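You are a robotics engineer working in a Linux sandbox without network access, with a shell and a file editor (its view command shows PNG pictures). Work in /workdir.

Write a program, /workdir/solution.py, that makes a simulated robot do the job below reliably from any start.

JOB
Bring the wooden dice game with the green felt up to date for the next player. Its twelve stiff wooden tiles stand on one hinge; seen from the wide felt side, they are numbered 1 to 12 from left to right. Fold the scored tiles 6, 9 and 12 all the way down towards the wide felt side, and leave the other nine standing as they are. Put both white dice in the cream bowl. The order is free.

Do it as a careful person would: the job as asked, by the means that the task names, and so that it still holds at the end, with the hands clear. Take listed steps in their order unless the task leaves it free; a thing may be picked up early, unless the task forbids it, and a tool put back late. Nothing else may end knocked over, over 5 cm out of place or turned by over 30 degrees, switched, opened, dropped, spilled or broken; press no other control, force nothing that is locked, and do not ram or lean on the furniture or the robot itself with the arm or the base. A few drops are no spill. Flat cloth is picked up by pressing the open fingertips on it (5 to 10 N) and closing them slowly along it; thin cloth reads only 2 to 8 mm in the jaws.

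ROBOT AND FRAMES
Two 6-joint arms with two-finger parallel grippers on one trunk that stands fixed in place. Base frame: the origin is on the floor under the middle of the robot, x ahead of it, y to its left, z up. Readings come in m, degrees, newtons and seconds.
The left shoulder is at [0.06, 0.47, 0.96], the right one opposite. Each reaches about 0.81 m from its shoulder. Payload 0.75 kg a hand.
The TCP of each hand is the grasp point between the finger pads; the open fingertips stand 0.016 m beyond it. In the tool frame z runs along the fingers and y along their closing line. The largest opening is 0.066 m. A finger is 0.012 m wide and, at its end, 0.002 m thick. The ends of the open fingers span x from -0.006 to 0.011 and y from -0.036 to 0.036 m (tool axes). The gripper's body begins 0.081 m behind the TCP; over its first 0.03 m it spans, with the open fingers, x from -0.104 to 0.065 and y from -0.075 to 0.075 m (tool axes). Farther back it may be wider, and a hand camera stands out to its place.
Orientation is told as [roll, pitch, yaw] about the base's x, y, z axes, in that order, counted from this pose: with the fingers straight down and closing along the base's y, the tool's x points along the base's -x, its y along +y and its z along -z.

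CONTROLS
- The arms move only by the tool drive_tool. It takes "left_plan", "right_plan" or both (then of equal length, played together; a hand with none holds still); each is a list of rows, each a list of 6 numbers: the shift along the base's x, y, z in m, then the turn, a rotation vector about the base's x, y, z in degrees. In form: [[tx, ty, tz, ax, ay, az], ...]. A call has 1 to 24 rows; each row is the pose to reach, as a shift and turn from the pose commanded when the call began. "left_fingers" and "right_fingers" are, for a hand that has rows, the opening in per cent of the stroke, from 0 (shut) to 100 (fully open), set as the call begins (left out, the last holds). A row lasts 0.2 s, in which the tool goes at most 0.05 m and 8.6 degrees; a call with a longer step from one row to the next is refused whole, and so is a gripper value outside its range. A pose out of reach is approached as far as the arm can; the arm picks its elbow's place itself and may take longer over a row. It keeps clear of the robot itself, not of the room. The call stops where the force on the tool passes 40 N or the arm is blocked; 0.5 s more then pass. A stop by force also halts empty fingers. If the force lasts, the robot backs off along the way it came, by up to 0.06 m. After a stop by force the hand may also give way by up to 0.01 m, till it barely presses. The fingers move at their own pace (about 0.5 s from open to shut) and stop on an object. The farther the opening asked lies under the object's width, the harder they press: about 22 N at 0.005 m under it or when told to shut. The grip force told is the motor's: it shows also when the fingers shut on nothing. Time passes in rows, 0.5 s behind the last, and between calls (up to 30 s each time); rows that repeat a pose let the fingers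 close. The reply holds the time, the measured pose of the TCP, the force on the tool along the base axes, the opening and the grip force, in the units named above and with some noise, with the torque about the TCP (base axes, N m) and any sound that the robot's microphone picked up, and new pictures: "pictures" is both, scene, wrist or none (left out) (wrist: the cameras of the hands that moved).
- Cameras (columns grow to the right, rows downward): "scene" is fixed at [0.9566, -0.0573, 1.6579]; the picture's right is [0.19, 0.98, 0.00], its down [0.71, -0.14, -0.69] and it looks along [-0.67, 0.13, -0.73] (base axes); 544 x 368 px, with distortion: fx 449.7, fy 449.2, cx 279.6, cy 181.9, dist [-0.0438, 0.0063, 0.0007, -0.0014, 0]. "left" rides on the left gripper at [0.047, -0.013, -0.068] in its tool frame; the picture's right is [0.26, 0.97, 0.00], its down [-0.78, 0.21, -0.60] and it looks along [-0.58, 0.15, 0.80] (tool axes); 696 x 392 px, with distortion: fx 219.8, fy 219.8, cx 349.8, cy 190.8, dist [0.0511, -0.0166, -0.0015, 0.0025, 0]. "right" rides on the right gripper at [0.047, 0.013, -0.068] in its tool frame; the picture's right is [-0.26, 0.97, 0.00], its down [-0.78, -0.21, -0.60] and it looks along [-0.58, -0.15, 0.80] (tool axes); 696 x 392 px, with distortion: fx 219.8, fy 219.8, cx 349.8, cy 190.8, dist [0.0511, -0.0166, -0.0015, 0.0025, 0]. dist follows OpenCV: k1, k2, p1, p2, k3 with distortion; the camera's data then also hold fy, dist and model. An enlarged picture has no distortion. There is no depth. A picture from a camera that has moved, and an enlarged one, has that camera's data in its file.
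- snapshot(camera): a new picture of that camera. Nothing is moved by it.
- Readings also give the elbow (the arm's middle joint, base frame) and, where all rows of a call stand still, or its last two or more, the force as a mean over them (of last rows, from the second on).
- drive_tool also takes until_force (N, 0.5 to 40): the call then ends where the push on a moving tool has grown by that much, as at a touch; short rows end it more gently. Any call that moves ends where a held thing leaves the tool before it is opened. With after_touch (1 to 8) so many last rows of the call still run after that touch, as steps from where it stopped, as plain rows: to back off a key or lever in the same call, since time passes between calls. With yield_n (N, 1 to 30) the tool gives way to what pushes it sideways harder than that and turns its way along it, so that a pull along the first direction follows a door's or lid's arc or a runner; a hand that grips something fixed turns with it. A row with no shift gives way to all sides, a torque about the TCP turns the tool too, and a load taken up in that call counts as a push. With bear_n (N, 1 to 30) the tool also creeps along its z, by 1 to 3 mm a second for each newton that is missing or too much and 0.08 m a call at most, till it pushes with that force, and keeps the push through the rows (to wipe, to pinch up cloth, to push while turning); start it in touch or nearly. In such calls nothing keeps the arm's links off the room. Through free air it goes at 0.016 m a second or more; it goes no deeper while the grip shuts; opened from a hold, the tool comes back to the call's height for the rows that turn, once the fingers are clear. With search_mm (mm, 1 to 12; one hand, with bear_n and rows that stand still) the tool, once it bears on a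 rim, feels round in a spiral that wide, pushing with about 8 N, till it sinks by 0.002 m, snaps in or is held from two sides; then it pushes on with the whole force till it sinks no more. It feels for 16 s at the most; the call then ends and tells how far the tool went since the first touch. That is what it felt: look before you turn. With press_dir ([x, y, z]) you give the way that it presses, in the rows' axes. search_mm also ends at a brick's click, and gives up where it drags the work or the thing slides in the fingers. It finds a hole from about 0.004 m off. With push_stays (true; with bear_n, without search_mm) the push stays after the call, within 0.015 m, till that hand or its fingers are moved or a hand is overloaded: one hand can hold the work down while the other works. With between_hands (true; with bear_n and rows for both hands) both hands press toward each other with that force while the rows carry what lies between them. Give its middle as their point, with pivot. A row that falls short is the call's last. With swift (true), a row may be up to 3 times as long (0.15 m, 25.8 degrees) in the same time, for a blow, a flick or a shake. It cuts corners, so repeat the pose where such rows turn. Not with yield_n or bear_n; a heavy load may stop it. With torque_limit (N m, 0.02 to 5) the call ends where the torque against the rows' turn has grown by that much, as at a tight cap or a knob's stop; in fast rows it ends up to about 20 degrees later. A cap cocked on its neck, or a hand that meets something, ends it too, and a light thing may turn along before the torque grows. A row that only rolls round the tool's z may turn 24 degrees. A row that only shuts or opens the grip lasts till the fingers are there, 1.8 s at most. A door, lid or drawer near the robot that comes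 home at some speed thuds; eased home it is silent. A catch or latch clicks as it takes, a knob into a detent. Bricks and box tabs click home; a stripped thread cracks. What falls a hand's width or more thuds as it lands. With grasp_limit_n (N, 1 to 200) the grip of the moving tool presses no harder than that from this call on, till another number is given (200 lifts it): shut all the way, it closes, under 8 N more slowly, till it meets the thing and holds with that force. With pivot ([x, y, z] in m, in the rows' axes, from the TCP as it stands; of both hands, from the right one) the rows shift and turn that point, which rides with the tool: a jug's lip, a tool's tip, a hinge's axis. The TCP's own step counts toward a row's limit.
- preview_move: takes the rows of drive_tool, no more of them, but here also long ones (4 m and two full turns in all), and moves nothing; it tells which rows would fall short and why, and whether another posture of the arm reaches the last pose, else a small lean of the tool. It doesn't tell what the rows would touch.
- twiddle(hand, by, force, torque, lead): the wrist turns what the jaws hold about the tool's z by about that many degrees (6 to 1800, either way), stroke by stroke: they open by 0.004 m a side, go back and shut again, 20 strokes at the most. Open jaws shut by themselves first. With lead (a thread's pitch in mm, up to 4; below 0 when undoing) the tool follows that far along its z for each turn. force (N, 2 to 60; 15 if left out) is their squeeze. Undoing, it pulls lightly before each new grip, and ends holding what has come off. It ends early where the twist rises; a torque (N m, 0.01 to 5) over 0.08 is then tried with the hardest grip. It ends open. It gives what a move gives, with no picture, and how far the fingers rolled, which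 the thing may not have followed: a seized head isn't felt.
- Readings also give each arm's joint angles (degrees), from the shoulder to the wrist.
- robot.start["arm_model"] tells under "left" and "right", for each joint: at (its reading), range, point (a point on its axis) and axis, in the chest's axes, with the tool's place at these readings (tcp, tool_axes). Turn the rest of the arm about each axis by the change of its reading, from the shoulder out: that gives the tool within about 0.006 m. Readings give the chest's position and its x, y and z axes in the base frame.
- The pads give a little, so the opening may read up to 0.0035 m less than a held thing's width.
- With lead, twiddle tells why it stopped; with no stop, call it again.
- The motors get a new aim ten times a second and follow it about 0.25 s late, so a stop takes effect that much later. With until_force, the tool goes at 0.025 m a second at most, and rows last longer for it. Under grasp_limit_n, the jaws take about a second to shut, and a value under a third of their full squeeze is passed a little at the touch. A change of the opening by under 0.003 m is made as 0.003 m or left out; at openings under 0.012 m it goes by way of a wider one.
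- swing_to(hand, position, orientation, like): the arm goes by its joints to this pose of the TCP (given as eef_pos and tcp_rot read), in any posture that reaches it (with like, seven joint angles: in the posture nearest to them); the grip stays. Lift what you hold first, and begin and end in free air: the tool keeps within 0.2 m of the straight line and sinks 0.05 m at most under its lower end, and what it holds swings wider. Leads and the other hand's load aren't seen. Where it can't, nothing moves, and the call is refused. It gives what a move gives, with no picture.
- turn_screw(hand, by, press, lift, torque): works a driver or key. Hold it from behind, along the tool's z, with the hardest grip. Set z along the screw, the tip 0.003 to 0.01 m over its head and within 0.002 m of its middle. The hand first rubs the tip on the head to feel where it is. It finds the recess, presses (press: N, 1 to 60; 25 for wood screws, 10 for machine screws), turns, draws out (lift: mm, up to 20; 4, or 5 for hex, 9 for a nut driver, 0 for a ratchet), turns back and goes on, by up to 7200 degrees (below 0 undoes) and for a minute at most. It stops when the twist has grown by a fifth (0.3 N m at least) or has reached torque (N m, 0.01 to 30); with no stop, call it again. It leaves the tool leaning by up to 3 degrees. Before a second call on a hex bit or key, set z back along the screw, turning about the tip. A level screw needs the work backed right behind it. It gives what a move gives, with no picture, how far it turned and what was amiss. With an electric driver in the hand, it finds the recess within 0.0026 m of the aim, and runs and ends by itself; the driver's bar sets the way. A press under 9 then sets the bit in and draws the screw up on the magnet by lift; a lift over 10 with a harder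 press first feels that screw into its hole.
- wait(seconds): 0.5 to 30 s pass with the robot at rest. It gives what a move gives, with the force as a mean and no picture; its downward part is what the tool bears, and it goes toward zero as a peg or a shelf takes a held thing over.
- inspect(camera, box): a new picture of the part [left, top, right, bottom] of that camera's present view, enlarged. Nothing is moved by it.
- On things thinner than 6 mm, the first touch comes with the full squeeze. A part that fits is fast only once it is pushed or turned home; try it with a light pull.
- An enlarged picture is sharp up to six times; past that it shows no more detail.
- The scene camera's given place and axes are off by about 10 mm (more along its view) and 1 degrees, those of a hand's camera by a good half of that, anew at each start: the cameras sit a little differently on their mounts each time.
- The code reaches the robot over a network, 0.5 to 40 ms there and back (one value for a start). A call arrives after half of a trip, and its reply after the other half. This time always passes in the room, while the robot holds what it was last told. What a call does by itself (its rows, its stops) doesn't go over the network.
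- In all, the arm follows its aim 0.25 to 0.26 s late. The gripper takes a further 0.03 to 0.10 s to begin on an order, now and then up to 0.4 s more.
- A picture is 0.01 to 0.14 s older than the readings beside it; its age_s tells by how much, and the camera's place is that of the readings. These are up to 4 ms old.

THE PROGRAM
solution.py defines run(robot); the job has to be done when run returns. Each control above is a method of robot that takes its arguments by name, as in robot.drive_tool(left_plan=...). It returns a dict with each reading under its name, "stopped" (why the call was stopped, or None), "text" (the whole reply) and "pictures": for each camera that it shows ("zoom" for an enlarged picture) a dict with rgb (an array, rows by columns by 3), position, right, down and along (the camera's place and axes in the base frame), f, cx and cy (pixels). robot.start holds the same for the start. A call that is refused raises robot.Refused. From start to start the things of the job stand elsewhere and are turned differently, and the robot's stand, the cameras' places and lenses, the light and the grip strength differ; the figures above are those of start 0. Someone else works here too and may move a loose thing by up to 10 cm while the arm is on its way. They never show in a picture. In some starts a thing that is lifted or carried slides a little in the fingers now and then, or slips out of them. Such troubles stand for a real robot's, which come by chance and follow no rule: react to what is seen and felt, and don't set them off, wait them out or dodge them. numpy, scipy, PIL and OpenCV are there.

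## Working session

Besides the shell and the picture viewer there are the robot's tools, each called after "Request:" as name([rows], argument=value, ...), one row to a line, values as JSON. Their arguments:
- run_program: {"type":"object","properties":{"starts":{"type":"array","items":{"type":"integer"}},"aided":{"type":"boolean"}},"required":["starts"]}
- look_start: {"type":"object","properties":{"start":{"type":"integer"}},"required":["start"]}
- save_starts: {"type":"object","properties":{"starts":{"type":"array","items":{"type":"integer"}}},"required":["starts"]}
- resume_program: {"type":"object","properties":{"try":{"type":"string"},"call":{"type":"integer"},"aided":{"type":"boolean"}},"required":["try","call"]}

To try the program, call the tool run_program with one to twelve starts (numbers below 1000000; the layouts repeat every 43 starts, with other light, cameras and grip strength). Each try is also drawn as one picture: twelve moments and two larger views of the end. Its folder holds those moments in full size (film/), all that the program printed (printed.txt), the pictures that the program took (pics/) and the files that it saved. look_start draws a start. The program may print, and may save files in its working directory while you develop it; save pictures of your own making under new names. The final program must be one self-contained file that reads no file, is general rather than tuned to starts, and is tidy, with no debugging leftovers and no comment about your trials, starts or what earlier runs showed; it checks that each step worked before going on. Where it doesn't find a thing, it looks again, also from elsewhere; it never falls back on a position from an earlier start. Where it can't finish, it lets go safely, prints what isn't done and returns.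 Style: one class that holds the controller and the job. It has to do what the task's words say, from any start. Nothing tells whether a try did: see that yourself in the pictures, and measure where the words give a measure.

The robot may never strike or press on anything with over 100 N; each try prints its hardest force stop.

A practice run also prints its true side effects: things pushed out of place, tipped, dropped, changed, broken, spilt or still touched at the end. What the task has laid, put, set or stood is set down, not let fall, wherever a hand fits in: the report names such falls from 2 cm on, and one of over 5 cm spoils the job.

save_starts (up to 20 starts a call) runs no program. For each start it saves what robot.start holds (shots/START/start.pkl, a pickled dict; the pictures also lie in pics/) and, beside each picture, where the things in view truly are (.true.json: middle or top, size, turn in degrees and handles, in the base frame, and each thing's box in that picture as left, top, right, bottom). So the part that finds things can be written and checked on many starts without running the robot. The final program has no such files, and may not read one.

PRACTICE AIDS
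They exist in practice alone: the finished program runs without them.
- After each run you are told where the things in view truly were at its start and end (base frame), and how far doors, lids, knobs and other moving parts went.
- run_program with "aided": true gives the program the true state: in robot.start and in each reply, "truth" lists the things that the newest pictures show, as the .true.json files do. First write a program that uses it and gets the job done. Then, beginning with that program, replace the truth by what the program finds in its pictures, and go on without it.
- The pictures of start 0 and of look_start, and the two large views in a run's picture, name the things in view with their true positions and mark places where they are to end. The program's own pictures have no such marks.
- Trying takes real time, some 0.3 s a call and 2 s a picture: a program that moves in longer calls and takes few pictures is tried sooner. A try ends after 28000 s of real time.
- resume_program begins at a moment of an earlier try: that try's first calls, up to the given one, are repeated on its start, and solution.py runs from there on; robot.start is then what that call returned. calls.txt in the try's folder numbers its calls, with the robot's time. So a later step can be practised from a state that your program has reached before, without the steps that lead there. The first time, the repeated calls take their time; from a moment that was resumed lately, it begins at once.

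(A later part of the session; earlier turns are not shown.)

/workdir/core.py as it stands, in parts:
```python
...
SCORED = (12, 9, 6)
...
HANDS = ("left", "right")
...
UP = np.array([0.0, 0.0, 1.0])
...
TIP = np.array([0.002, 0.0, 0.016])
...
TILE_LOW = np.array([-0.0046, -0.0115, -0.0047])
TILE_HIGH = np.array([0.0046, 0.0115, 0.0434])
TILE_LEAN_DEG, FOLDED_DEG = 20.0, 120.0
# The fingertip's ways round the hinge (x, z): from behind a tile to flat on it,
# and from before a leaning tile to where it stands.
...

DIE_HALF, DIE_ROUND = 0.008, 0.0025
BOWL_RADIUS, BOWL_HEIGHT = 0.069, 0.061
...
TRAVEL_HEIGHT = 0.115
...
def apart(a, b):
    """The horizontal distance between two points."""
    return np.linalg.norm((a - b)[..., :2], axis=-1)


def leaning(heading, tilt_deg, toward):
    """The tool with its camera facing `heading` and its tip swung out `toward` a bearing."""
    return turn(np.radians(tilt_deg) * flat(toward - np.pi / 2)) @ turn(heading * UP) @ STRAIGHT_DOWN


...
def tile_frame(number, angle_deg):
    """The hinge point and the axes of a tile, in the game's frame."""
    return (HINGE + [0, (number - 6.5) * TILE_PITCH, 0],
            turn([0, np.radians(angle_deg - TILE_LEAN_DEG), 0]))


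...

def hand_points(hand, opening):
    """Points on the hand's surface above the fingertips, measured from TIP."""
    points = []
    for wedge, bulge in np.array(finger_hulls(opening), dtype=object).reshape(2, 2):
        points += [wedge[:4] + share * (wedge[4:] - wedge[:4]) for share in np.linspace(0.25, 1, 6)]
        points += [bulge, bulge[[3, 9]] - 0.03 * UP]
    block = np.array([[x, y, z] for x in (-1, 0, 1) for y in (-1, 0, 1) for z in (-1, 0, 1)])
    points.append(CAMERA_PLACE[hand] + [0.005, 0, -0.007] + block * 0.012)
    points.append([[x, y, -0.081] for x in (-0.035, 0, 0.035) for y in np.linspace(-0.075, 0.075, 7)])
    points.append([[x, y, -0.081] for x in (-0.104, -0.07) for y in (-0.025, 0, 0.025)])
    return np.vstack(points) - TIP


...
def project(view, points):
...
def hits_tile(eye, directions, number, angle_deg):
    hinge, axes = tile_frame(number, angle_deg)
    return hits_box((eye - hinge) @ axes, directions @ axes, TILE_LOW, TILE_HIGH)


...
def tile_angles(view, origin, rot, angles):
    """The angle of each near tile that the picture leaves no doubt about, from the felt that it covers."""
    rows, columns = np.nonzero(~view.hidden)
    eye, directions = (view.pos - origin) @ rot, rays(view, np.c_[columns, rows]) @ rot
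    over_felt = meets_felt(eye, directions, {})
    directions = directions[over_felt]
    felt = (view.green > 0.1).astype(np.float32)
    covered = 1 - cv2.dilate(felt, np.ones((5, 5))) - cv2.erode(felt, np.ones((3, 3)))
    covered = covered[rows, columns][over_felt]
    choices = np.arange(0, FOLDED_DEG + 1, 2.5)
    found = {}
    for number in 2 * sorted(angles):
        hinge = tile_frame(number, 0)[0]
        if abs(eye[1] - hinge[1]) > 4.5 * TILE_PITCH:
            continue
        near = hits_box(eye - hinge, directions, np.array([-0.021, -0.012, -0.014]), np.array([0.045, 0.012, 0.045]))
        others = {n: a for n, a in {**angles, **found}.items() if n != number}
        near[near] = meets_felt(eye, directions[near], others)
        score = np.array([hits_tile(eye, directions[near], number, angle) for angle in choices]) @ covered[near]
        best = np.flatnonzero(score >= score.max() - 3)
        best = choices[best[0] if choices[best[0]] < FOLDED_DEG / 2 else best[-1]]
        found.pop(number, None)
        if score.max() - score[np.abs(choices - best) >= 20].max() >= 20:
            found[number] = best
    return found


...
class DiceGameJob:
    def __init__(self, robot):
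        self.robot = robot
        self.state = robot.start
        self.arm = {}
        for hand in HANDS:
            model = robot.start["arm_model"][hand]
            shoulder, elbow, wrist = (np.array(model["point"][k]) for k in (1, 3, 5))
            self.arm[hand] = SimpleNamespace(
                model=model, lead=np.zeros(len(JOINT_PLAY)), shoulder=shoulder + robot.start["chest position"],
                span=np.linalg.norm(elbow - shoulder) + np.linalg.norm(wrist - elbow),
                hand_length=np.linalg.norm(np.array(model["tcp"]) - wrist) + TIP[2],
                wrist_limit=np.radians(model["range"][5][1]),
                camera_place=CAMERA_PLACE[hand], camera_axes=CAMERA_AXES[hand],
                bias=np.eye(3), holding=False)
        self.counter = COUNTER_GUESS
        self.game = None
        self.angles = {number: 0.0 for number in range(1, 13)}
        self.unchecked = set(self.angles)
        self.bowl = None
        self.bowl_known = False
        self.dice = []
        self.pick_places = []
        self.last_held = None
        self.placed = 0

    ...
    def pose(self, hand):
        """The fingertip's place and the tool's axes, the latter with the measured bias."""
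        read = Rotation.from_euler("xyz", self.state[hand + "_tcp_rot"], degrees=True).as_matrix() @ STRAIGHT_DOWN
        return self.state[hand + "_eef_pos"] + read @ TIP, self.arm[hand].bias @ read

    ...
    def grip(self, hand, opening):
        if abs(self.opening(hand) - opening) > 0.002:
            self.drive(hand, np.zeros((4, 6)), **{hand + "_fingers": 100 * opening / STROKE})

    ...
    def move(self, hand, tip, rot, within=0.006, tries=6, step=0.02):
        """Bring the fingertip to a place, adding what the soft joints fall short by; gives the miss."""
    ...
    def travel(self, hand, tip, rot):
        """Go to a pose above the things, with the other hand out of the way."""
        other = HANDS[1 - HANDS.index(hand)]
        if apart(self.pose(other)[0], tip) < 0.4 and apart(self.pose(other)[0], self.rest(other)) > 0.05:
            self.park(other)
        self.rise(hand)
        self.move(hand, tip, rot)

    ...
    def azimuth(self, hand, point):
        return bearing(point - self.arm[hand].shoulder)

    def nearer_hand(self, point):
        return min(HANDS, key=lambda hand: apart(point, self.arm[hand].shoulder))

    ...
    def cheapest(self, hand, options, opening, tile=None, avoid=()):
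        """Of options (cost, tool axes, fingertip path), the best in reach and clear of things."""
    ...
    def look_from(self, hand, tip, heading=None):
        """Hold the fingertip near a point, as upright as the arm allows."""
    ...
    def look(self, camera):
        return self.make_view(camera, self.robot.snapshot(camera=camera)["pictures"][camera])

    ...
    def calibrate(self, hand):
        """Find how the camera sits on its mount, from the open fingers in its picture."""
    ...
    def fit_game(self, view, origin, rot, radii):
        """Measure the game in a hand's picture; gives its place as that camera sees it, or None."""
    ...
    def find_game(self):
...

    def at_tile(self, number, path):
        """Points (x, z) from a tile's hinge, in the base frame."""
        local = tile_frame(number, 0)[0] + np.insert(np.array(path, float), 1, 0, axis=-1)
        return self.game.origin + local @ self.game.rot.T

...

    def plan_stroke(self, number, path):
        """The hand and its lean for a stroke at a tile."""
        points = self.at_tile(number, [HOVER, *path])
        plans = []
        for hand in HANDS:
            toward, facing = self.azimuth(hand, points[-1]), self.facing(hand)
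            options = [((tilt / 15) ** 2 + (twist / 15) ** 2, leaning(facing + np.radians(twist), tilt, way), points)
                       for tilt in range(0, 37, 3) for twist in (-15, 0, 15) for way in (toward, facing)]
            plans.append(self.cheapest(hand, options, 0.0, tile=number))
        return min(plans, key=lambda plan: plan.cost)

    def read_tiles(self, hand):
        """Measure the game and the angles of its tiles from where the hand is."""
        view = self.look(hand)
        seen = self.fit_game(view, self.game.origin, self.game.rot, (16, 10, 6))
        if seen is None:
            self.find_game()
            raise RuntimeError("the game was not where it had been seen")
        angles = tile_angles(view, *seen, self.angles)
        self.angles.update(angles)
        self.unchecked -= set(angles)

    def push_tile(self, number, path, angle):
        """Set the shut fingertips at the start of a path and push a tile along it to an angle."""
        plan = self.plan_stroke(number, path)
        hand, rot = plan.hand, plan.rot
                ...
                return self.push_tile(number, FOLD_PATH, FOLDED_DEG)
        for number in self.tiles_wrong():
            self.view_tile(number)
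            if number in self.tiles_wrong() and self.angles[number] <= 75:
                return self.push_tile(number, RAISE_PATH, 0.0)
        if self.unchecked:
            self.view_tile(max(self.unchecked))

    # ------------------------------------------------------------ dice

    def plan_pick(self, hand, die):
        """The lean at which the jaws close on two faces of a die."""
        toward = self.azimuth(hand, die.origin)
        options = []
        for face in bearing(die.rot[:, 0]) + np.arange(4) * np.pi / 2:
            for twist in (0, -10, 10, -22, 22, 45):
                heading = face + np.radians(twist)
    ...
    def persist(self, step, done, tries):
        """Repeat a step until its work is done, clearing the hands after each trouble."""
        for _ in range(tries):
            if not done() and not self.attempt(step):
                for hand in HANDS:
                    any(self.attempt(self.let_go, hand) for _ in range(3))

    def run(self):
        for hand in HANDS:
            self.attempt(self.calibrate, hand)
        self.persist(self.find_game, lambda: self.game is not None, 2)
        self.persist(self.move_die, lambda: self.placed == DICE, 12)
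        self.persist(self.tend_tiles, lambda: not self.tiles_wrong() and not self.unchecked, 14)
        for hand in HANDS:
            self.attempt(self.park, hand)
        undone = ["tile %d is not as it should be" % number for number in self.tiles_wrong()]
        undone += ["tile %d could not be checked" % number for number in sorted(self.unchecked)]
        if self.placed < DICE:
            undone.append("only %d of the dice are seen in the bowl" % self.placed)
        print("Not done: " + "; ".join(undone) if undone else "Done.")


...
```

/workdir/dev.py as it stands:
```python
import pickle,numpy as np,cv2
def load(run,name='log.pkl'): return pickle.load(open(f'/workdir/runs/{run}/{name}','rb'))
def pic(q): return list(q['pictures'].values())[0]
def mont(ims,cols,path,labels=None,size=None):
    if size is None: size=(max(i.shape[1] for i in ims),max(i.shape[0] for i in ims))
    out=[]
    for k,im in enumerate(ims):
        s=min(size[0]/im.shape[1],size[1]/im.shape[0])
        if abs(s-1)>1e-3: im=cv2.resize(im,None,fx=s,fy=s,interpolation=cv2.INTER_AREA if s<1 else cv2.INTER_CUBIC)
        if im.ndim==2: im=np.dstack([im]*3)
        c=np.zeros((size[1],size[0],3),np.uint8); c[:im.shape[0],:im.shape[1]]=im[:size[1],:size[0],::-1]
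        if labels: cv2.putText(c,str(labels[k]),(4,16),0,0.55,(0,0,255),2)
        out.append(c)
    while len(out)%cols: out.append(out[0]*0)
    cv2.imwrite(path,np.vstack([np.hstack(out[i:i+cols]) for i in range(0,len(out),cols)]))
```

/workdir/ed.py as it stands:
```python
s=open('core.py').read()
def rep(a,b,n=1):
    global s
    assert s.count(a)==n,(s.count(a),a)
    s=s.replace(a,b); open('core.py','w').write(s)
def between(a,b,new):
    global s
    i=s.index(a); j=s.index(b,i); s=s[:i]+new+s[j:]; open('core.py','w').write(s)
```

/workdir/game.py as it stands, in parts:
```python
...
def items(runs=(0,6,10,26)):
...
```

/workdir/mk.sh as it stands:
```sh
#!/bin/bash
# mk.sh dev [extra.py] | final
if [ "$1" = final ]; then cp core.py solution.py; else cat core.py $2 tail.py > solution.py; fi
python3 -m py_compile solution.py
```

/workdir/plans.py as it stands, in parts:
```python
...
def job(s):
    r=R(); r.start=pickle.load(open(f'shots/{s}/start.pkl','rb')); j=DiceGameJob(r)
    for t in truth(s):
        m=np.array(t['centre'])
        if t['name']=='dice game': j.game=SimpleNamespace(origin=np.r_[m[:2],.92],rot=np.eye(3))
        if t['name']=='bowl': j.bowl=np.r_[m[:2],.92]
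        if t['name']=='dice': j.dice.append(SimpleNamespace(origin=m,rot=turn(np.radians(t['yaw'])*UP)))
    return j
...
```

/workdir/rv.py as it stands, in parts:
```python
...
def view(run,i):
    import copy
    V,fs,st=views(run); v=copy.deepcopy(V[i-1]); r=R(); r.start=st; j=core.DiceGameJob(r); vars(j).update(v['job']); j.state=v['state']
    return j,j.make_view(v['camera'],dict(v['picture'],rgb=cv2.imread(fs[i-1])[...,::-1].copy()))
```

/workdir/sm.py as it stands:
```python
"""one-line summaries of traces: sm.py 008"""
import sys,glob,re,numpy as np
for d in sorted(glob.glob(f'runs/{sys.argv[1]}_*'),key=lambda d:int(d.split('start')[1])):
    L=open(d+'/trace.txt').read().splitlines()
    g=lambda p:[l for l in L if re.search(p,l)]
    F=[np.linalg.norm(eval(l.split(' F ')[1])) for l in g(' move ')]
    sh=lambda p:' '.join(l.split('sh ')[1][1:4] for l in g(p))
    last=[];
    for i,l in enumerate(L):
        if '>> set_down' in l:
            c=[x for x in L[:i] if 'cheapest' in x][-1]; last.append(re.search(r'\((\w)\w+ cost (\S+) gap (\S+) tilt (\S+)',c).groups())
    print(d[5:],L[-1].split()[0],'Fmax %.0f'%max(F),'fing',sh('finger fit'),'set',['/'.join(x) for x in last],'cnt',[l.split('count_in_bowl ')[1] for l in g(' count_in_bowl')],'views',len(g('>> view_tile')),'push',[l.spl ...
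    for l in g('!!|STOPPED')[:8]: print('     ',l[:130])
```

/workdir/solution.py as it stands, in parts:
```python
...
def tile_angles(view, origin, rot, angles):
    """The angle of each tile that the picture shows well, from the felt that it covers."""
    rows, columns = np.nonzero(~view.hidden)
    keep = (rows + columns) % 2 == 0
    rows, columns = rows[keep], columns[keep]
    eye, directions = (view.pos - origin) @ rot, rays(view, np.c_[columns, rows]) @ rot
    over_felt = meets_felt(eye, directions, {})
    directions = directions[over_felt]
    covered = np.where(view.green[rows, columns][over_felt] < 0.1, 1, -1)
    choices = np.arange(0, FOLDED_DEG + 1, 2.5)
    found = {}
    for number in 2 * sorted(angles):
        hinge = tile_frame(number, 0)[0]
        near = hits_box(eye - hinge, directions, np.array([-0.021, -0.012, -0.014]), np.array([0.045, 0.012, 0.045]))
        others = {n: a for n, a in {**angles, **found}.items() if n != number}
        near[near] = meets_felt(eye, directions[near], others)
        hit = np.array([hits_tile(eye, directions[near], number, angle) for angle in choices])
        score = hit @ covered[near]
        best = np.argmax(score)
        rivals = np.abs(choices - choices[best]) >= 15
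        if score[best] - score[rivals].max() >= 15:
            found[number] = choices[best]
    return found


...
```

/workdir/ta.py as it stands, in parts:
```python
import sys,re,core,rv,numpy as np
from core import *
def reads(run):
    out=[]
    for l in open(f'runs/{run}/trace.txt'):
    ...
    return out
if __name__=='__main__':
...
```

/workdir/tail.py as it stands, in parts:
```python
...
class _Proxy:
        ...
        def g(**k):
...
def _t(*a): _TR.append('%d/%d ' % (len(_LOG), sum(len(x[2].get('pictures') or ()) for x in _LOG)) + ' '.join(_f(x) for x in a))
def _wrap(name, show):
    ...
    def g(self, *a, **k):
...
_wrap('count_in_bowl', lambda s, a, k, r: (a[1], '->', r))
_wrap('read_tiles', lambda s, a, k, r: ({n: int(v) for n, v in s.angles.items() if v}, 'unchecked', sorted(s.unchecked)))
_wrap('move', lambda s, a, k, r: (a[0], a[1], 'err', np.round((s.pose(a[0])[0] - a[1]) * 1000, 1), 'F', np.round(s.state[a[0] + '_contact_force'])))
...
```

```bash
cd /workdir && cat > ov.py <<'E'
"""ov.py run:i:n:a1,a2 ... overlay tile n at angles"""
import sys,rv,cv2,numpy as np
from core import *
from dev import mont
ims=[];lab=[]
for a in sys.argv[1:]:
    run,i,n,angs=a.split(':'); n=int(n); j,v=rv.view(run,int(i)); o,r=j.fit_game(v,j.game.origin,j.game.rot,(16,10,6))
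    c=project(v,o+r@(tile_frame(n,0)[0]+[.02,0,.01])).astype(int); x0,y0=max(c[0]-70,0),max(c[1]-55,0); S=3.5
    im=v.rgb.copy(); im[v.hidden]=im[v.hidden]//2+[60,0,60]
    im=cv2.resize(im[y0:y0+110,x0:x0+140],None,fx=S,fy=S,interpolation=cv2.INTER_CUBIC)
    for ang,col in zip(angs.split(','),((255,0,0),(0,120,255))):
        h,ax=tile_frame(n,float(ang)); P=np.array([np.where(k,TILE_HIGH,TILE_LOW) for k in np.ndindex(2,2,2)])@ax.T+h
        p=(project(v,P@r.T+o)-[x0,y0]+.5)*S; cv2.polylines(im,[cv2.convexHull(p.astype(np.int32))],True,col,1)
    ims.append(im); lab.append(a[4:])
mont(ims,3,'v1.png',lab,(490,385))
E
python3 ov.py 008_start17:59:5:52.5,120 008_start17:58:5:52.5,120 008_start13:64:11:17.5,0 008_start6:46:11:27.5,120 008_start6:56:11:37.5,120 008_start6:61:11:37.5,120
```

```text
(no output)
```

View /workdir/v1.png

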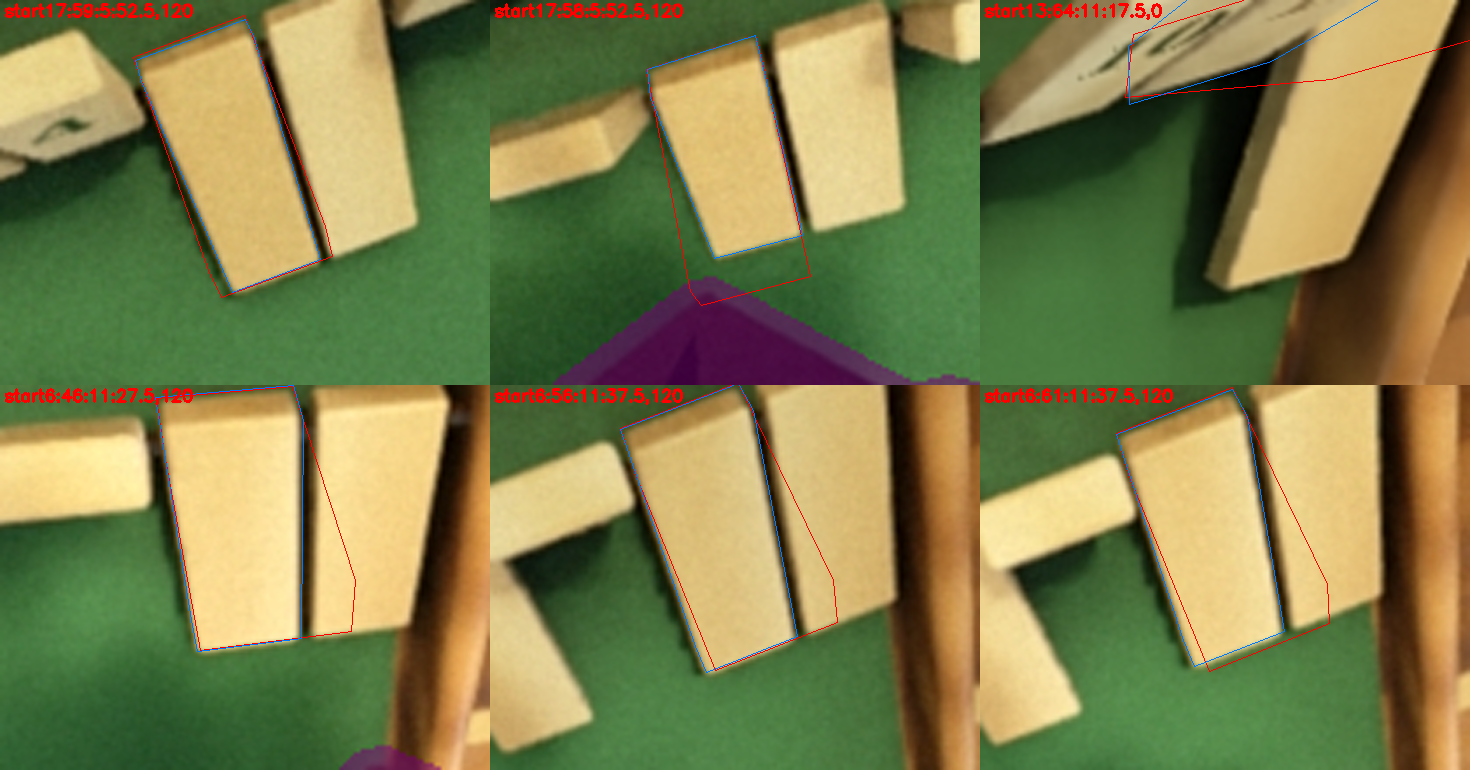

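```bash
cd /workdir && python3 - <<'E'
from ed import *
rep('''    felt = (view.green > 0.1).astype(np.float32)
    covered = 1 - cv2.dilate(felt, np.ones((5, 5))) - cv2.erode(felt, np.ones((3, 3)))
    covered = covered[rows, columns][over_felt]
''','''    rows, columns = rows[over_felt], columns[over_felt]
    wood = view.green < 0.1
    wood &= view.rgb[..., 0] > 0.3 * np.median(view.rgb[rows, columns, 0][wood[rows, columns]])
    covered = 2 * cv2.blur(wood.astype(np.float32), (3, 3))[rows, columns] - 1
''')
rep('''        best = np.flatnonzero(score >= score.max() - 3)
        best = choices[best[0] if choices[best[0]] < FOLDED_DEG / 2 else best[-1]]
        found.pop(number, None)
        if score.max() - score[np.abs(choices - best) >= 20].max() >= 20:
            found[number] = best
''','''        best = np.argmax(score)
        rivals = np.abs(choices - choices[best]) >= 20
        found.pop(number, None)
        if (score[best] - score[rivals] >= 20 + 0.3 * (hit[rivals] != hit[best]).sum(1)).all():
            found[number] = choices[best]
''')
rep('''        score = np.array([hits_tile(eye, directions[near], number, angle) for angle in choices]) @ covered[near]
''','''        hit = np.array([hits_tile(eye, directions[near], number, angle) for angle in choices])
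        score = hit @ covered[near]
''')
E
time python3 ta.py 010_start0 008_start13 008_start2 008_start17 008_start6
```

```text
start0 10 r eye x -73 z 192 at 12.5     -     -     -     -     -     -     -     -     0     0     0    35
start0 13 r eye x -40 z 199 at 10.6     -     -     -     -     -     -     0     0     0    50     0    35
start0 16 r eye x -26 z 201 at  8.4     -     -     -     0     0     0     0 117.5     0    50     0  32.5
start0 19 r eye x -21 z 200 at  6.4     -     0     0     0     0   115     0   120     0    50     -     -
start0 22 r eye x -17 z 202 at  4.5     5     0     0   115     0   120   2.5   120     -     -     -     -
start0 25 r eye x -12 z 204 at  2.4     0     -     0   115     5 117.5     -     -     -     -     -     -
start13 58 r eye x -28 z 199 at 12.7     -     -     -     -     -     -     -     -     0     0     0 117.5
start13 61 r eye x -22 z 206 at  9.8     -     -     -     -     -     0     0     0 117.5     0     0 117.5
start13 64 r eye x -23 z 205 at  6.8     -     -     0     0     0 117.5     0     0   120     0   7.5     -
start13 65 r eye x -28 z 226 at 11.8     -     -     -     -     -     -     -     0   120     0     0     -
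start13 66 r eye x -32 z 235 at  2.7     0     0     0     0     0   120     0     -     -     -     -     -
start13 69 r eye x -21 z 202 at 12.7     -     -     -     -     -     -     -     -   120     0     0 117.5
start2 85 r eye x -38 z 183 at 12.3     -     -     -     -     -     -     -     0     0     0     0 117.5
start2 88 r eye x -11 z 190 at  9.5     -     -     -     -     -     0     0     0   115     0     5 117.5
start2 91 r eye x  -5 z 187 at  6.6     -     -     0     0     0     -   7.5   7.5   120     -     -     -
start2 92 r eye x -20 z 218 at  2.6     0     0     0     0     5   120   7.5     -     -     -     -     -
start2 93 r eye x -26 z 208 at 11.1     -     -     -     -     -     -     0     0   120     0     5   115
start17 36 l eye x -29 z 197 at 11.8     -     -     -     -     -     -     -   7.5   7.5     0     0     -
start17 39 l eye x -37 z 192 at 11.5     -     -     -     -     -     -     5     5   2.5     0     0     -
start17 42 l eye x -51 z 197 at 10.2     -     -     -     -     -     0     0     0 117.5     0     0 117.5
start17 49 r eye x -54 z 211 at  6.0     -     0     0     0 117.5     -     0     0   120     0     -     -
start17 52 r eye x -32 z 194 at  5.8     -     0     0     0 117.5     -     0     0   120   7.5     -     -
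start17 53 l eye x -50 z 221 at 11.3     -     -     -     -     -     -     5   2.5   120     0     0     -
start17 54 r eye x -49 z 218 at  5.4   2.5     0     0     0 117.5 117.5     0     0   120     -     -     -
start17 55 r eye x -39 z 215 at  4.9   7.5     0     0     0     - 117.5     0     5   120     -     -     -
start17 58 r eye x -72 z 186 at  5.5     -     0     0     0 117.5 117.5     0     0   120     0     -     -
start17 59 r eye x -40 z 211 at  5.0     5     0     0     0     - 117.5     0     5   120     -     -     -
start17 62 r eye x -75 z 186 at  5.7     -     0     0     0 117.5 117.5     0     0   120     0     -     -
start17 63 l eye x -52 z 222 at 11.3     -     -     -     -     -     -   2.5   2.5 117.5     0     0     -
start17 64 r eye x -51 z 218 at  5.4   2.5     0     0     0 117.5 117.5     0     0   120     -     -     -
start17 65 r eye x -26 z 220 at  2.4     0     0     0     0 117.5   120     -     -     -     -     -     -
start17 66 l eye x -54 z 214 at 11.3     -     -     -     -     -     -   2.5     0 117.5     0     0     -
start17 67 r eye x -59 z 216 at  7.3     -     -     0     0   120 117.5     0     0 117.5     0     0     -
start17 68 r eye x -40 z 210 at  4.9     5     0     0     0     - 117.5     0     5   120     -     -     -
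start17 71 r eye x -75 z 187 at  5.7     -     0     0     0 117.5 117.5     0     0   120     0     -     -
start17 72 r eye x -40 z 210 at  5.0     5     0     0     0     - 117.5     0     5   120     -     -     -
start17 75 r eye x -74 z 185 at  5.7     -     0     0     0 117.5 117.5     0     0   120     0     -     -
start17 76 r eye x -40 z 212 at  4.9   7.5     0     0     0     - 117.5     0     5   120     -     -     -
start17 79 r eye x -74 z 187 at  5.6     -     0     0     0 117.5 117.5     0     0   120     0     -     -
start17 80 l eye x -52 z 221 at 11.3     -     -     -     -     -     -   2.5   2.5 117.5     0     0     -
start17 81 r eye x -50 z 217 at  5.2   2.5     0     0     0     - 117.5     0     0   120     -     -     -
start17 84 r eye x -73 z 190 at  5.6     -     0     0     0 117.5 117.5     0     0   120     0     -     -
start6 46 r eye x -61 z 168 at 10.5     -     -     -     -     -     -     0     0     0     0 117.5 117.5
start6 49 r eye x -53 z 182 at  9.0     -     -     -     -     0     0     0     0 117.5     0 117.5 117.5
start6 52 r eye x -30 z 185 at  6.1     -     0     0     0     0 117.5     0     0   120     0     -     -
start6 53 r eye x -66 z 197 at 10.2     -     -     -     -     -   120     0     0 117.5     0 117.5 117.5
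start6 54 r eye x -35 z 211 at  2.1     0     0     0     5   7.5   120     -     -     -     -     -     -
start6 55 r eye x -61 z 194 at 10.3     -     -     -     -     -   120     0     0 117.5     0 117.5 117.5
start6 56 r eye x -60 z 194 at 10.3     -     -     -     -     -   120     0     0 117.5     0     - 117.5
start6 59 r eye x-103 z 169 at 11.3     -     -     -     -     -     -     0     0   120     0 117.5 117.5
start6 60 r eye x -63 z 204 at 10.3     -     -     -     -     -   120     0     0 117.5     0     - 117.5
start6 61 r eye x -64 z 191 at 10.2     -     -     -     -     -   120     0     0 117.5     0 117.5 117.5
start6 62 r eye x -62 z 197 at 10.3     -     -     -     -     -   120     0     0 117.5     0     - 117.5
start6 65 r eye x-101 z 170 at 11.4     -     -     -     -     -     -     0     0   120     0 117.5 117.5
start6 66 r eye x -60 z 197 at 10.2     -     -     -     -     -   120     0     0 117.5     0 117.5 117.5
start6 67 r eye x -65 z 198 at 10.2     -     -     -     -     -   120     0     0 117.5     0 117.5 117.5
start6 68 r eye x -62 z 197 at 10.3     -     -     -     -     -   120     0     0 117.5     0     - 117.5
start6 69 r eye x -66 z 197 at 10.2     -     -     -     -     -   120     0     0 117.5     0 117.5 117.5
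real	0m42.936s
user	0m53.544s
sys	0m0.474s
```

```bash
cd /workdir && for r in 008_start13 008_start2 008_start17 008_start6 010_start0 007_start0; do echo $r $(grep "fit_game True" runs/$r/trace.txt | awk '{printf "%.1f ", $7}' | cut -c1-120); done; awk '/>> push_tile/{f=1} f' runs/008_start17/trace.txt | grep -v "game_o\|steer\|grip" | head -64 | cut -c1-130;  python3 ov.py 008_start17:36:12:60,120 008_start17:39:12:60,120 008_start17:49:6:47,120
```

```text
008_start13 -0.2 -0.5 -0.6 -0.5 -0.5 -0.6 -0.5 -0.5 -0.8 -0.5 -0.4 -0.4 -0.6 -0.7 -0.4
008_start2 -1.3 -1.5 -1.4 -1.4 -1.4 -1.4 -1.4 -1.3 -1.4 -1.4 -1.4 -1.3
008_start17 0.1 -3.4 -3.4 -3.5 -3.4 -3.4 -3.4 -3.5 -3.4 -3.4 0.0 0.2 -2.4 -2.3 -2.3 -2.2 -2.4 -5.8 -2.4 -2.2 -2.5 -2.5 -2.5 -2.3 -2.
008_start6 -0.4 -0.3 0.2 1.1 1.7 1.5 1.5 1.9 1.4 1.8 2.1 1.5 1.4 1.6 1.4 1.4 1.5 0.6 1.5 1.3 1.4 1.3 1.5 1.1 1.5 1.3 1.4 1.3 1.4
010_start0 -1.1 -1.2 -1.1 -1.1 -0.9 -0.8 -1.1 -0.9 -0.7 -0.9 -0.8 -0.7 -0.9 -0.8 -0.7 -0.8 -0.8 -0.7 -0.8
007_start0 -1.1 -1.0 -0.9 -1.1 -1.1 -0.9 -1.1 -0.9 -0.7 -1.0 -0.8 -0.6 -0.9 -0.9 -0.9
82/33 >> push_tile 12
82/33 cheapest plan(left cost 1.0 gap 7.0 tilt 6 head 0 end [0.4819, 0.1069, 0.9429])
82/33 cheapest plan(right cost 424.2 gap -0.7 tilt 36 head 9 end [0.4819, 0.1069, 0.9429])
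83/33 move left [0.4229, 0.1068, 1.0419] err [1.5, -1.6, -2.5] F [-19.0, 21.0, -14.0]
84/33 move left [0.4229, 0.1068, 1.0419] err [1.1, -2.1, -2.6] F [-6.0, 5.0, -2.0]
85/34 fit_game True [0.5074, -0.0352, 0.9228] -3.408 bias [-0.4, -0.7, -0.0]
86/34 move left [0.4021, 0.1143, 1.0108] err [-0.3, 2.0, 3.0] F [17.0, -17.0, 7.0]
87/35 fit_game True [0.5059, -0.0368, 0.9233] -3.415 bias [-0.5, -0.5, -0.0]
89/35 move left [0.4006, 0.1127, 0.9833] err [0.1, 0.5, -0.3] F [-16.0, 16.0, -7.0]
90/35 move left [0.4126, 0.112, 0.9813] err [1.5, -0.2, -0.2] F [-16.0, 16.0, -8.0]
91/35 move left [0.4305, 0.1109, 0.9813] err [-1.2, -0.5, 2.3] F [-18.0, 17.0, -5.0]
92/35 move left [0.4525, 0.1096, 0.9803] err [0.8, 0.2, -3.3] F [-20.0, 17.0, -9.0]
93/35 move left [0.4675, 0.1087, 0.9713] err [-1.4, -0.5, -1.8] F [-22.0, 19.0, -9.0]
94/35 move left [0.4764, 0.1082, 0.9583] err [0.7, -0.7, 0.0] F [-21.0, 18.0, -5.0]
95/35 move left [0.4784, 0.1081, 0.9473] err [-1.0, -0.8, 1.8] F [18.0, -17.0, 18.0]
96/35 move left [0.4703, 0.1139, 1.0339] err [1.0, 0.9, -2.0] F [-24.0, 19.0, -13.0]
97/36 fit_game True [0.5066, -0.033, 0.9222] -3.492 bias [-0.4, -0.5, -0.0]
97/36 read_tiles {8:2 9:2 12:60} unchecked [1, 2, 3, 4, 5, 6, 7]
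97/36 >> push_tile 12
97/36 cheapest plan(left cost 0.6 gap 7.5 tilt 6 head -3 end [0.4794, 0.1119, 0.9462])
97/36 cheapest plan(right cost 755.2 gap -1.3 tilt 36 head -9 end [0.4794, 0.1119, 0.9462])
98/36 move left [0.4205, 0.1155, 1.0452] err [1.0, -2.2, 5.1] F [21.0, -21.0, 11.0]
99/36 move left [0.4205, 0.1155, 1.0452] err [0.9, -0.1, 1.8] F [20.0, -22.0, 13.0]
100/37 fit_game True [0.5069, -0.0355, 0.9223] -3.388 bias [-0.6, -0.9, -0.0]
101/37 move left [0.4015, 0.114, 1.0103] err [-1.0, 2.4, -1.2] F [18.0, -19.0, 7.0]
102/38 fit_game True [0.5059, -0.037, 0.9225] -3.375 bias [-0.7, -0.6, 0.0]
103/38 move left [0.4005, 0.1125, 0.9825] err [-1.5, 0.7, 0.4] F [5.0, -5.0, 7.0]
104/38 move left [0.4125, 0.1118, 0.9805] err [1.3, -0.6, -0.9] F [-17.0, 16.0, -8.0]
105/38 move left [0.4305, 0.1107, 0.9805] err [-1.5, 0.6, -0.4] F [-18.0, 18.0, -9.0]
106/38 move left [0.4525, 0.1094, 0.9795] err [-0.1, -1.0, 0.0] F [-21.0, 19.0, -9.0]
107/38 move left [0.4674, 0.1085, 0.9705] err [-0.5, 0.1, -1.5] F [-19.0, 18.0, -7.0]
108/38 move left [0.4764, 0.108, 0.9575] err [1.1, -0.3, -1.1] F [-21.0, 19.0, -6.0]
110/38 move left [0.4784, 0.1079, 0.9465] err [-0.2, 0.0, 2.9] F [-1.0, 0.0, 8.0]
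111/38 move left [0.4653, 0.1121, 1.0339] err [0.4, -2.1, -4.4] F [-20.0, 20.0, -11.0]
112/39 fit_game True [0.5073, -0.0331, 0.9221] -3.405 bias [-0.5, -0.8, -0.0]
112/39 read_tiles {7:5 8:2 12:120} unchecked [1, 2, 3, 4, 5, 6, 12]
112/39 >> push_tile 9
112/39 cheapest plan(left cost 4.3 gap 5.8 tilt 15 head -18 end [0.4752, 0.0339, 0.9461])
112/39 cheapest plan(right cost 12.9 gap 1.6 tilt 27 head 8 end [0.4752, 0.0339, 0.9461])
113/39 move left [0.4163, 0.0374, 1.0451] err [1.9, 0.1, 2.2] F [22.0, -27.0, 14.0]
113/39 move left [0.4163, 0.0374, 1.0451] err [1.9, 0.1, 2.2] F [22.0, -27.0, 14.0]
114/40 fit_game True [0.5117, -0.0354, 0.9228] -3.508 bias [-0.8, -0.4, 0.0]
115/40 move left [0.4019, 0.0364, 1.0108] err [-3.3, 0.4, 2.5] F [19.0, -22.0, 8.0]
116/41 fit_game True [0.5109, -0.0366, 0.9227] -3.426 bias [-1.0, -0.2, 0.0]
119/41 move left [0.4009, 0.035, 0.9827] err [-1.3, 1.0, 0.9] F [17.0, -23.0, 6.0]
120/41 move left [0.4129, 0.0343, 0.9807] err [-0.8, -0.0, -3.8] F [-18.0, 20.0, -9.0]
121/41 move left [0.4309, 0.0333, 0.9807] err [1.4, -0.5, -2.2] F [-19.0, 21.0, -10.0]
122/41 move left [0.4529, 0.0319, 0.9797] err [-0.5, 0.3, -0.9] F [-21.0, 25.0, -11.0]
123/41 move left [0.4678, 0.031, 0.9707] err [-0.1, 0.8, 0.3] F [-23.0, 24.0, -11.0]
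124/41 move left [0.4768, 0.0305, 0.9577] err [-2.2, 0.2, -0.8] F [-22.0, 24.0, -8.0]
126/41 move left [0.4788, 0.0304, 0.9467] err [1.3, -0.4, 3.2] F [-21.0, 24.0, -6.0]
127/41 move left [0.4605, 0.0503, 1.0339] err [1.1, -1.0, 8.3] F [-6.0, 7.0, -10.0]
128/42 fit_game True [0.5112, -0.0326, 0.9222] -3.422 bias [-0.9, -0.4, 0.0]
128/42 read_tiles {2:5 9:117 12:117} unchecked [1]
128/42 >> push_tile 6
128/42 cheapest plan(left cost 10.9 gap 2.7 tilt 27 head -15 end [0.4745, -0.0434, 0.9462])
128/42 cheapest plan(right cost 4.2 gap 6.1 tilt 15 head 11 end [0.4745, -0.0434, 0.9462])
128/42 >> park left
129/42 move left [0.2999, 0.4698, 1.152] err [-0.5, 0.2, 4.2] F [0.0, -1.0, -10.0]
131/42 move right [0.4156, -0.0399, 1.0452] err [-0.4, 0.4, -2.9] F [-0.0, 1.0, -8.0]
132/42 move right [0.4156, -0.0399, 1.0452] err [-0.1, -0.1, 1.5] F [13.0, 16.0, 6.0]
133/43 fit_game True [0.5173, -0.0366, 0.9203] 0.0417 bias [1.5, -0.9, -0.0]
134/43 move right [0.4033, -0.0497, 1.0083] err [0.7, -1.6, 1.2] F [18.0, 20.0, 7.0]
135/44 fit_game True [0.5162, -0.0365, 0.9194] 0.2421 bias [1.5, -0.6, -0.0]
```

View /workdir/v1.png

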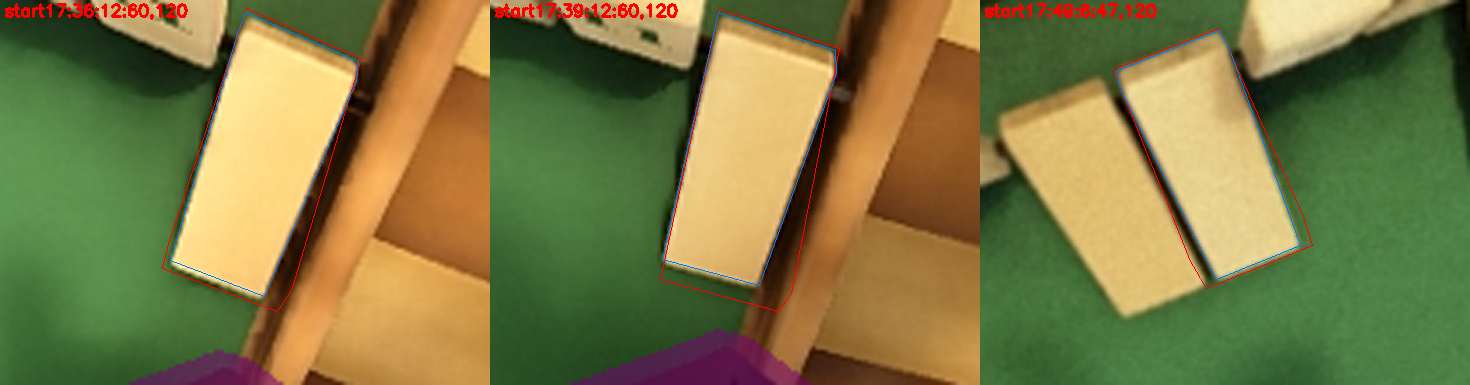

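```bash
cd /workdir && python3 - <<'E'
from ed import *
between("# The fingertip's ways round the hinge","DIE_HALF, DIE_ROUND","""# The fingertip's ways round the hinge (x, z). The fingers widen toward the hand,
# so they only dip their very tip between the neighbours; a tile that is pushed
# well over usually drops the rest of the way, else it is pressed down.
FOLD_PATH = ((-0.040, 0.0345), (-0.028, 0.0335), (-0.008, 0.0335), (0.011, 0.0335), (0.022, 0.029), (0.030, 0.022))
PRESS_PATH = ((0.030, 0.050), (0.034, 0.022), (0.039, 0.008), (0.040, -0.002))
RAISE_PATH = ((0.050, 0.032), (0.036, 0.029), (0.018, 0.032), (0.0, 0.034))
OVER_TILE = ((-0.010, 0.095), (-0.010, 0.062))

""")
rep('''def hand_points(hand, opening):''','''def wedge_distance(points):
    """How far points, measured from TIP in the tool's axes, are from the shut fingers."""
    x, y, z = np.moveaxis(points, -1, 0)
    faces = ((np.abs(y) - 0.0015, 0.475), (-x - 0.003, 0.38), (x - 0.0075, 0.32))
    return np.max([z] + [(beyond + slope * z) / np.hypot(1, slope) for beyond, slope in faces], axis=0)


def hand_points(hand, opening):''')
between('    def plan_stroke(','    def read_tiles(','''    def plan_stroke(self, number, path):
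        """The hand, its lean and its offset along the hinge that leave a tile's neighbours the most room."""
        corners = [hinge + axes @ np.where(corner + (1,), TILE_HIGH, TILE_LOW)
                   for other in {number - 1, number + 1} & set(self.angles)
                   for hinge, axes in [tile_frame(other, self.angles[other])] for corner in np.ndindex(2, 2)]
        corners = self.game.origin + np.array(corners) @ self.game.rot.T
        points = self.at_tile(number, path)
        dense = np.linspace(points[:-1], points[1:], 8).reshape(-1, 1, 3)
        plans = []
        for hand in HANDS:
            facing = self.facing(hand)
            swing = np.angle(np.exp(1j * (self.azimuth(hand, points[-1]) - facing)))
            for aside in (-0.004, -0.002, 0, 0.002, 0.004):
                shift, options = aside * self.game.rot[:, 1], []
                for tilt in range(0, 40, 2):
                    for share in (0, 0.4, 0.8, 1.2):
                        rot = leaning(facing, tilt, facing + share * swing)
                        room = max(wedge_distance((corners - dense - shift) @ rot).min(), -0.002)
                        cost = (tilt / 20) ** 2 + (aside / 0.004) ** 2 + (max(0.011 - room, 0) / 0.003) ** 2
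                        options.append((cost, rot, points + shift))
                plans.append(self.cheapest(hand, options, 0.0, tile=number))
                plans[-1].aside = aside
        return min(plans, key=lambda plan: plan.cost)

''')
E
cat > plans2.py <<'E'
from plans import *
import time
tl=lambda p:np.degrees(np.arccos(-p.rot[2,2]))
def room(j,n,p,path):
    corners = [hinge + axes @ np.where(corner + (1,), TILE_HIGH, TILE_LOW) for other in {n - 1, n + 1} & set(j.angles) for hinge, axes in [tile_frame(other, 0)] for corner in np.ndindex(2, 2)]
    corners = j.game.origin + np.array(corners) @ j.game.rot.T
    dense = np.linspace(p.path[:-1], p.path[1:], 8).reshape(-1, 1, 3)
    return wedge_distance((corners-dense)@p.rot).min()*1000
for s in range(30):
    j=job(s); o='%2d g%s'%(s,np.round(j.game.origin[:2],2)); t=time.time()
    for n in SCORED:
        p=j.plan_stroke(n,FOLD_PATH); a=j.arm[p.hand]; span=np.linalg.norm(p.path-a.hand_length*p.rot[:,2]-a.shoulder,axis=1).max()
        q=j.plan_stroke(n,PRESS_PATH)
        o+=' | %s c%4.1f t%2.0f lat%3.0f a%2.0f room%4.1f sp%2.0f P%2.0f/%2.0f'%(p.hand[0],p.cost,tl(p),np.degrees(np.arcsin(p.rot[1,2])),p.aside*1000,room(j,n,p,0),(a.span-span)*1000,q.cost,room(j,n,q,0))
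    if max(float(x.split()[0]) for x in o.split(' c')[1:])>2.5: print(o,'%.1fs'%((time.time()-t)/6))
E
python3 plans2.py
```

```text
 6 g[ 0.61 -0.23] | r c 9.0 t24 lat  6 a 4 room 4.7 sp13 P 8/ 5 | r c 4.3 t16 lat  0 a 0 room 5.8 sp24 P 1/ 9 | r c 2.2 t 8 lat  0 a 0 room 6.9 sp33 P 0/15 0.1s
11 g[ 0.6  -0.22] | r c 9.1 t24 lat  6 a 4 room 4.7 sp12 P 7/ 5 | r c 4.2 t14 lat  6 a 2 room 6.0 sp24 P 1/10 | r c 2.1 t 6 lat  0 a 0 room 7.1 sp29 P 0/17 0.1s
14 g[ 0.55 -0.21] | r c 5.3 t16 lat  9 a 4 room 6.6 sp15 P 2/10 | r c 2.4 t 8 lat  0 a 0 room 6.9 sp29 P 0/16 | r c 1.0 t 0 lat  0 a 0 room 7.9 sp44 P 0/26 0.1s
16 g[ 0.55 -0.23] | r c 3.7 t16 lat  4 a 4 room 7.3 sp26 P 1/12 | r c 1.7 t 4 lat  0 a 0 room 7.4 sp31 P 0/20 | r c 1.0 t 0 lat  0 a 0 room 7.9 sp55 P 0/27 0.1s
17 g[ 0.52 -0.03] | l c 0.4 t 8 lat -6 a 2 room10.5 sp40 P 1/19 | l c 5.9 t16 lat-13 a-4 room 6.1 sp15 P 2/10 | r c 4.9 t16 lat 13 a 4 room 6.1 sp25 P 1/11 0.1s
20 g[ 0.56 -0.23] | r c 4.1 t16 lat  4 a 4 room 7.3 sp21 P 1/10 | r c 2.0 t 6 lat  0 a 0 room 7.1 sp31 P 0/18 | r c 1.0 t 0 lat  0 a 0 room 7.9 sp49 P 0/25 0.1s
23 g[ 0.58 -0.23] | r c 6.2 t22 lat  0 a 4 room 6.8 sp11 P 3/ 9 | r c 3.1 t10 lat  6 a 2 room 6.6 sp28 P 1/12 | r c 1.3 t 2 lat  0 a 0 room 7.7 sp34 P 0/21 0.1s
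25 g[ 0.58 -0.23] | r c 6.4 t22 lat  0 a 4 room 6.8 sp10 P 3/ 9 | r c 3.2 t10 lat  6 a 2 room 6.6 sp26 P 1/12 | r c 1.4 t 2 lat  0 a 0 room 7.7 sp32 P 0/21 0.1s
27 g[ 0.54 -0.23] | r c 3.1 t12 lat  6 a 4 room 7.9 sp23 P 1/12 | r c 1.4 t 2 lat  0 a 0 room 7.7 sp33 P 0/22 | r c 1.0 t 0 lat  0 a 0 room 7.9 sp64 P 0/27 0.1s
```

```bash
cd /workdir && python3 - <<'E'
from ed import *
rep('''    def at_tile(self, number, path):
        """Points (x, z) from a tile's hinge, in the base frame."""
        local = tile_frame(number, 0)[0] + np.insert(np.array(path, float), 1, 0, axis=-1)
''','''    def at_tile(self, number, path, aside=0.0):
        """Points (x, z) from a tile's hinge, in the base frame."""
        local = tile_frame(number, 0)[0] + np.insert(np.array(path, float), 1, aside, axis=-1)
''')
rep("def plan_stroke(self, number, path):","def plan_stroke(self, number, path, hands=HANDS):")
rep('''        for hand in HANDS:
            facing = self.facing(hand)''','''        for hand in hands:
            facing = self.facing(hand)''')
between('    def read_tiles(','    # ------------------------------------------------------------ dice','''    def measure_game(self, hand):
        """Measure the game anew from where a hand is; gives the picture and the game as it shows there."""
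        view = self.look(hand)
        seen = self.fit_game(view, self.game.origin, self.game.rot, (16, 10, 6))
        if seen is None:
            self.find_game()
            raise RuntimeError("the game was not where it had been seen")
        return view, *seen

    def push_tile(self, number, path, angle):
        """Set the shut fingertips at the start of a path and push a tile along it, toward an angle."""
        plan = self.plan_stroke(number, path)
        hand = plan.hand
        if plan.cost > 45:
            raise RuntimeError("tile %d is out of reach" % number)
        self.travel(hand, self.at_tile(number, OVER_TILE[0]), plan.rot)
        self.grip(hand, 0.0)
        for stage, allowed in zip(OVER_TILE, (0.03, 0.013)):
            self.move(hand, self.at_tile(number, stage, plan.aside), plan.rot, within=0.005)
            self.measure_game(hand)
            if np.linalg.norm(self.at_tile(number, stage) - self.pose(hand)[0]) > allowed:
                raise RuntimeError("the game was not where it had been seen")
            plan = self.plan_stroke(number, path, [hand])
        if path[0][0] > 0:
            self.move(hand, self.at_tile(number, (path[0][0], OVER_TILE[-1][1]), plan.aside), plan.rot)
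        self.unchecked |= {number - 1, number, number + 1} & set(self.angles)
        for index, point in enumerate(plan.path):
            miss = self.move(hand, point, plan.rot, within=0.002, tries=1 if index else 5, step=0.006)
            if miss > 0.008:
                break
        else:
            self.angles[number] = angle
        lifted = self.pose(hand)[0] * [1, 1, 0] + (self.counter + TRAVEL_HEIGHT) * UP
        self.move(hand, lifted, plan.rot, within=0.02)

    def view_tile(self, number):
        """Look down on a tile from one side and another; an unexpected angle has to show twice."""
        inward = 1 if number < 6 else -1
        for offset in (1.5, -1.5, 3, -3, 0):
            spot = self.at_tile(number + inward * offset, (-0.012, 0.11))
            hand = self.nearer_hand(spot)
            self.look_from(hand, spot, self.facing(hand))
            for other, angle in tile_angles(*self.measure_game(hand), self.angles).items():
                self.doubtful.discard(other)
                self.unchecked.add(other)
                if abs(angle - self.angles[other]) <= TILE_PLAY_DEG:
                    self.unchecked.remove(other)
                self.angles[other] = angle
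            if number not in self.unchecked:
                return
        self.unchecked.remove(number)
        self.doubtful.add(number)

    def tiles_wrong(self):
        return [number for number in sorted(self.angles, reverse=True)
                if abs(self.angles[number] - (FOLDED_DEG if number in SCORED else 0)) > TILE_PLAY_DEG]

    def pushes_due(self):
        """Leaning tiles to stand up again, then scored ones to fold, each with its path and its angle."""
        wrong = self.tiles_wrong()
        return [(n, RAISE_PATH, 0.0) for n in wrong if n not in SCORED and self.angles[n] < TOPPLE_DEG] + \\
            [(n, FOLD_PATH if self.angles[n] < TOPPLE_DEG else PRESS_PATH, FOLDED_DEG) for n in wrong if n in SCORED]

    def tend_tiles(self):
        """Look at a tile that may have moved since it was seen, or else push the next one."""
        if self.game is None:
            self.find_game()
        elif self.unchecked:
            self.view_tile(max(self.unchecked, key=lambda number: (number in SCORED, number)))
        else:
            self.push_tile(*self.pushes_due()[0])

''')
rep("TILE_LEAN_DEG, FOLDED_DEG = 20.0, 120.0","TILE_LEAN_DEG, TOPPLE_DEG, FOLDED_DEG, TILE_PLAY_DEG = 20.0, 64.0, 120.0, 10.0")
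rep('''        self.unchecked = set(self.angles)
''','''        self.unchecked = set(self.angles)
        self.doubtful = set()
''')
rep("lambda: not self.tiles_wrong() and not self.unchecked, 14)","lambda: not self.pushes_due() and not self.unchecked, 28)")
rep("for number in sorted(self.unchecked)]","for number in sorted(self.unchecked | self.doubtful)]")
rep('''        return min(HANDS, key=lambda hand: apart(point, self.arm[hand].shoulder))''','''        return min(HANDS, key=lambda hand: apart(point, self.arm[hand].shoulder) + 0.2 * apart(point, self.pose(hand)[0]))''')
t=open('tail.py').read()
t=t.replace("_wrap('read_tiles', lambda s, a, k, r: ({n: int(v) for n, v in s.angles.items() if v}, 'unchecked', sorted(s.unchecked)))","""_ta = tile_angles
def tile_angles(*a):
    r = _ta(*a); _t('read_tiles', {n: int(v) for n, v in sorted(r.items())}); return r""")
open('tail.py','w').write(t)
t=open('sm.py').read()
t=t.replace("g('read_tiles')[-1].split('read_tiles')[1] if g('read_tiles') else '')","'reads',len(g('read_tiles')))")
open('sm.py','w').write(t)
E
cat > x2.py <<'E'

def _exp(self):
    for hand in HANDS: self.calibrate(hand)
    self.find_game()
    self.persist(self.tend_tiles, lambda: not self.pushes_due() and not self.unchecked, 28)
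    print(self.tiles_wrong(), self.doubtful)
DiceGameJob.run = _exp
E
./mk.sh dev
```

```text
(no output)
```

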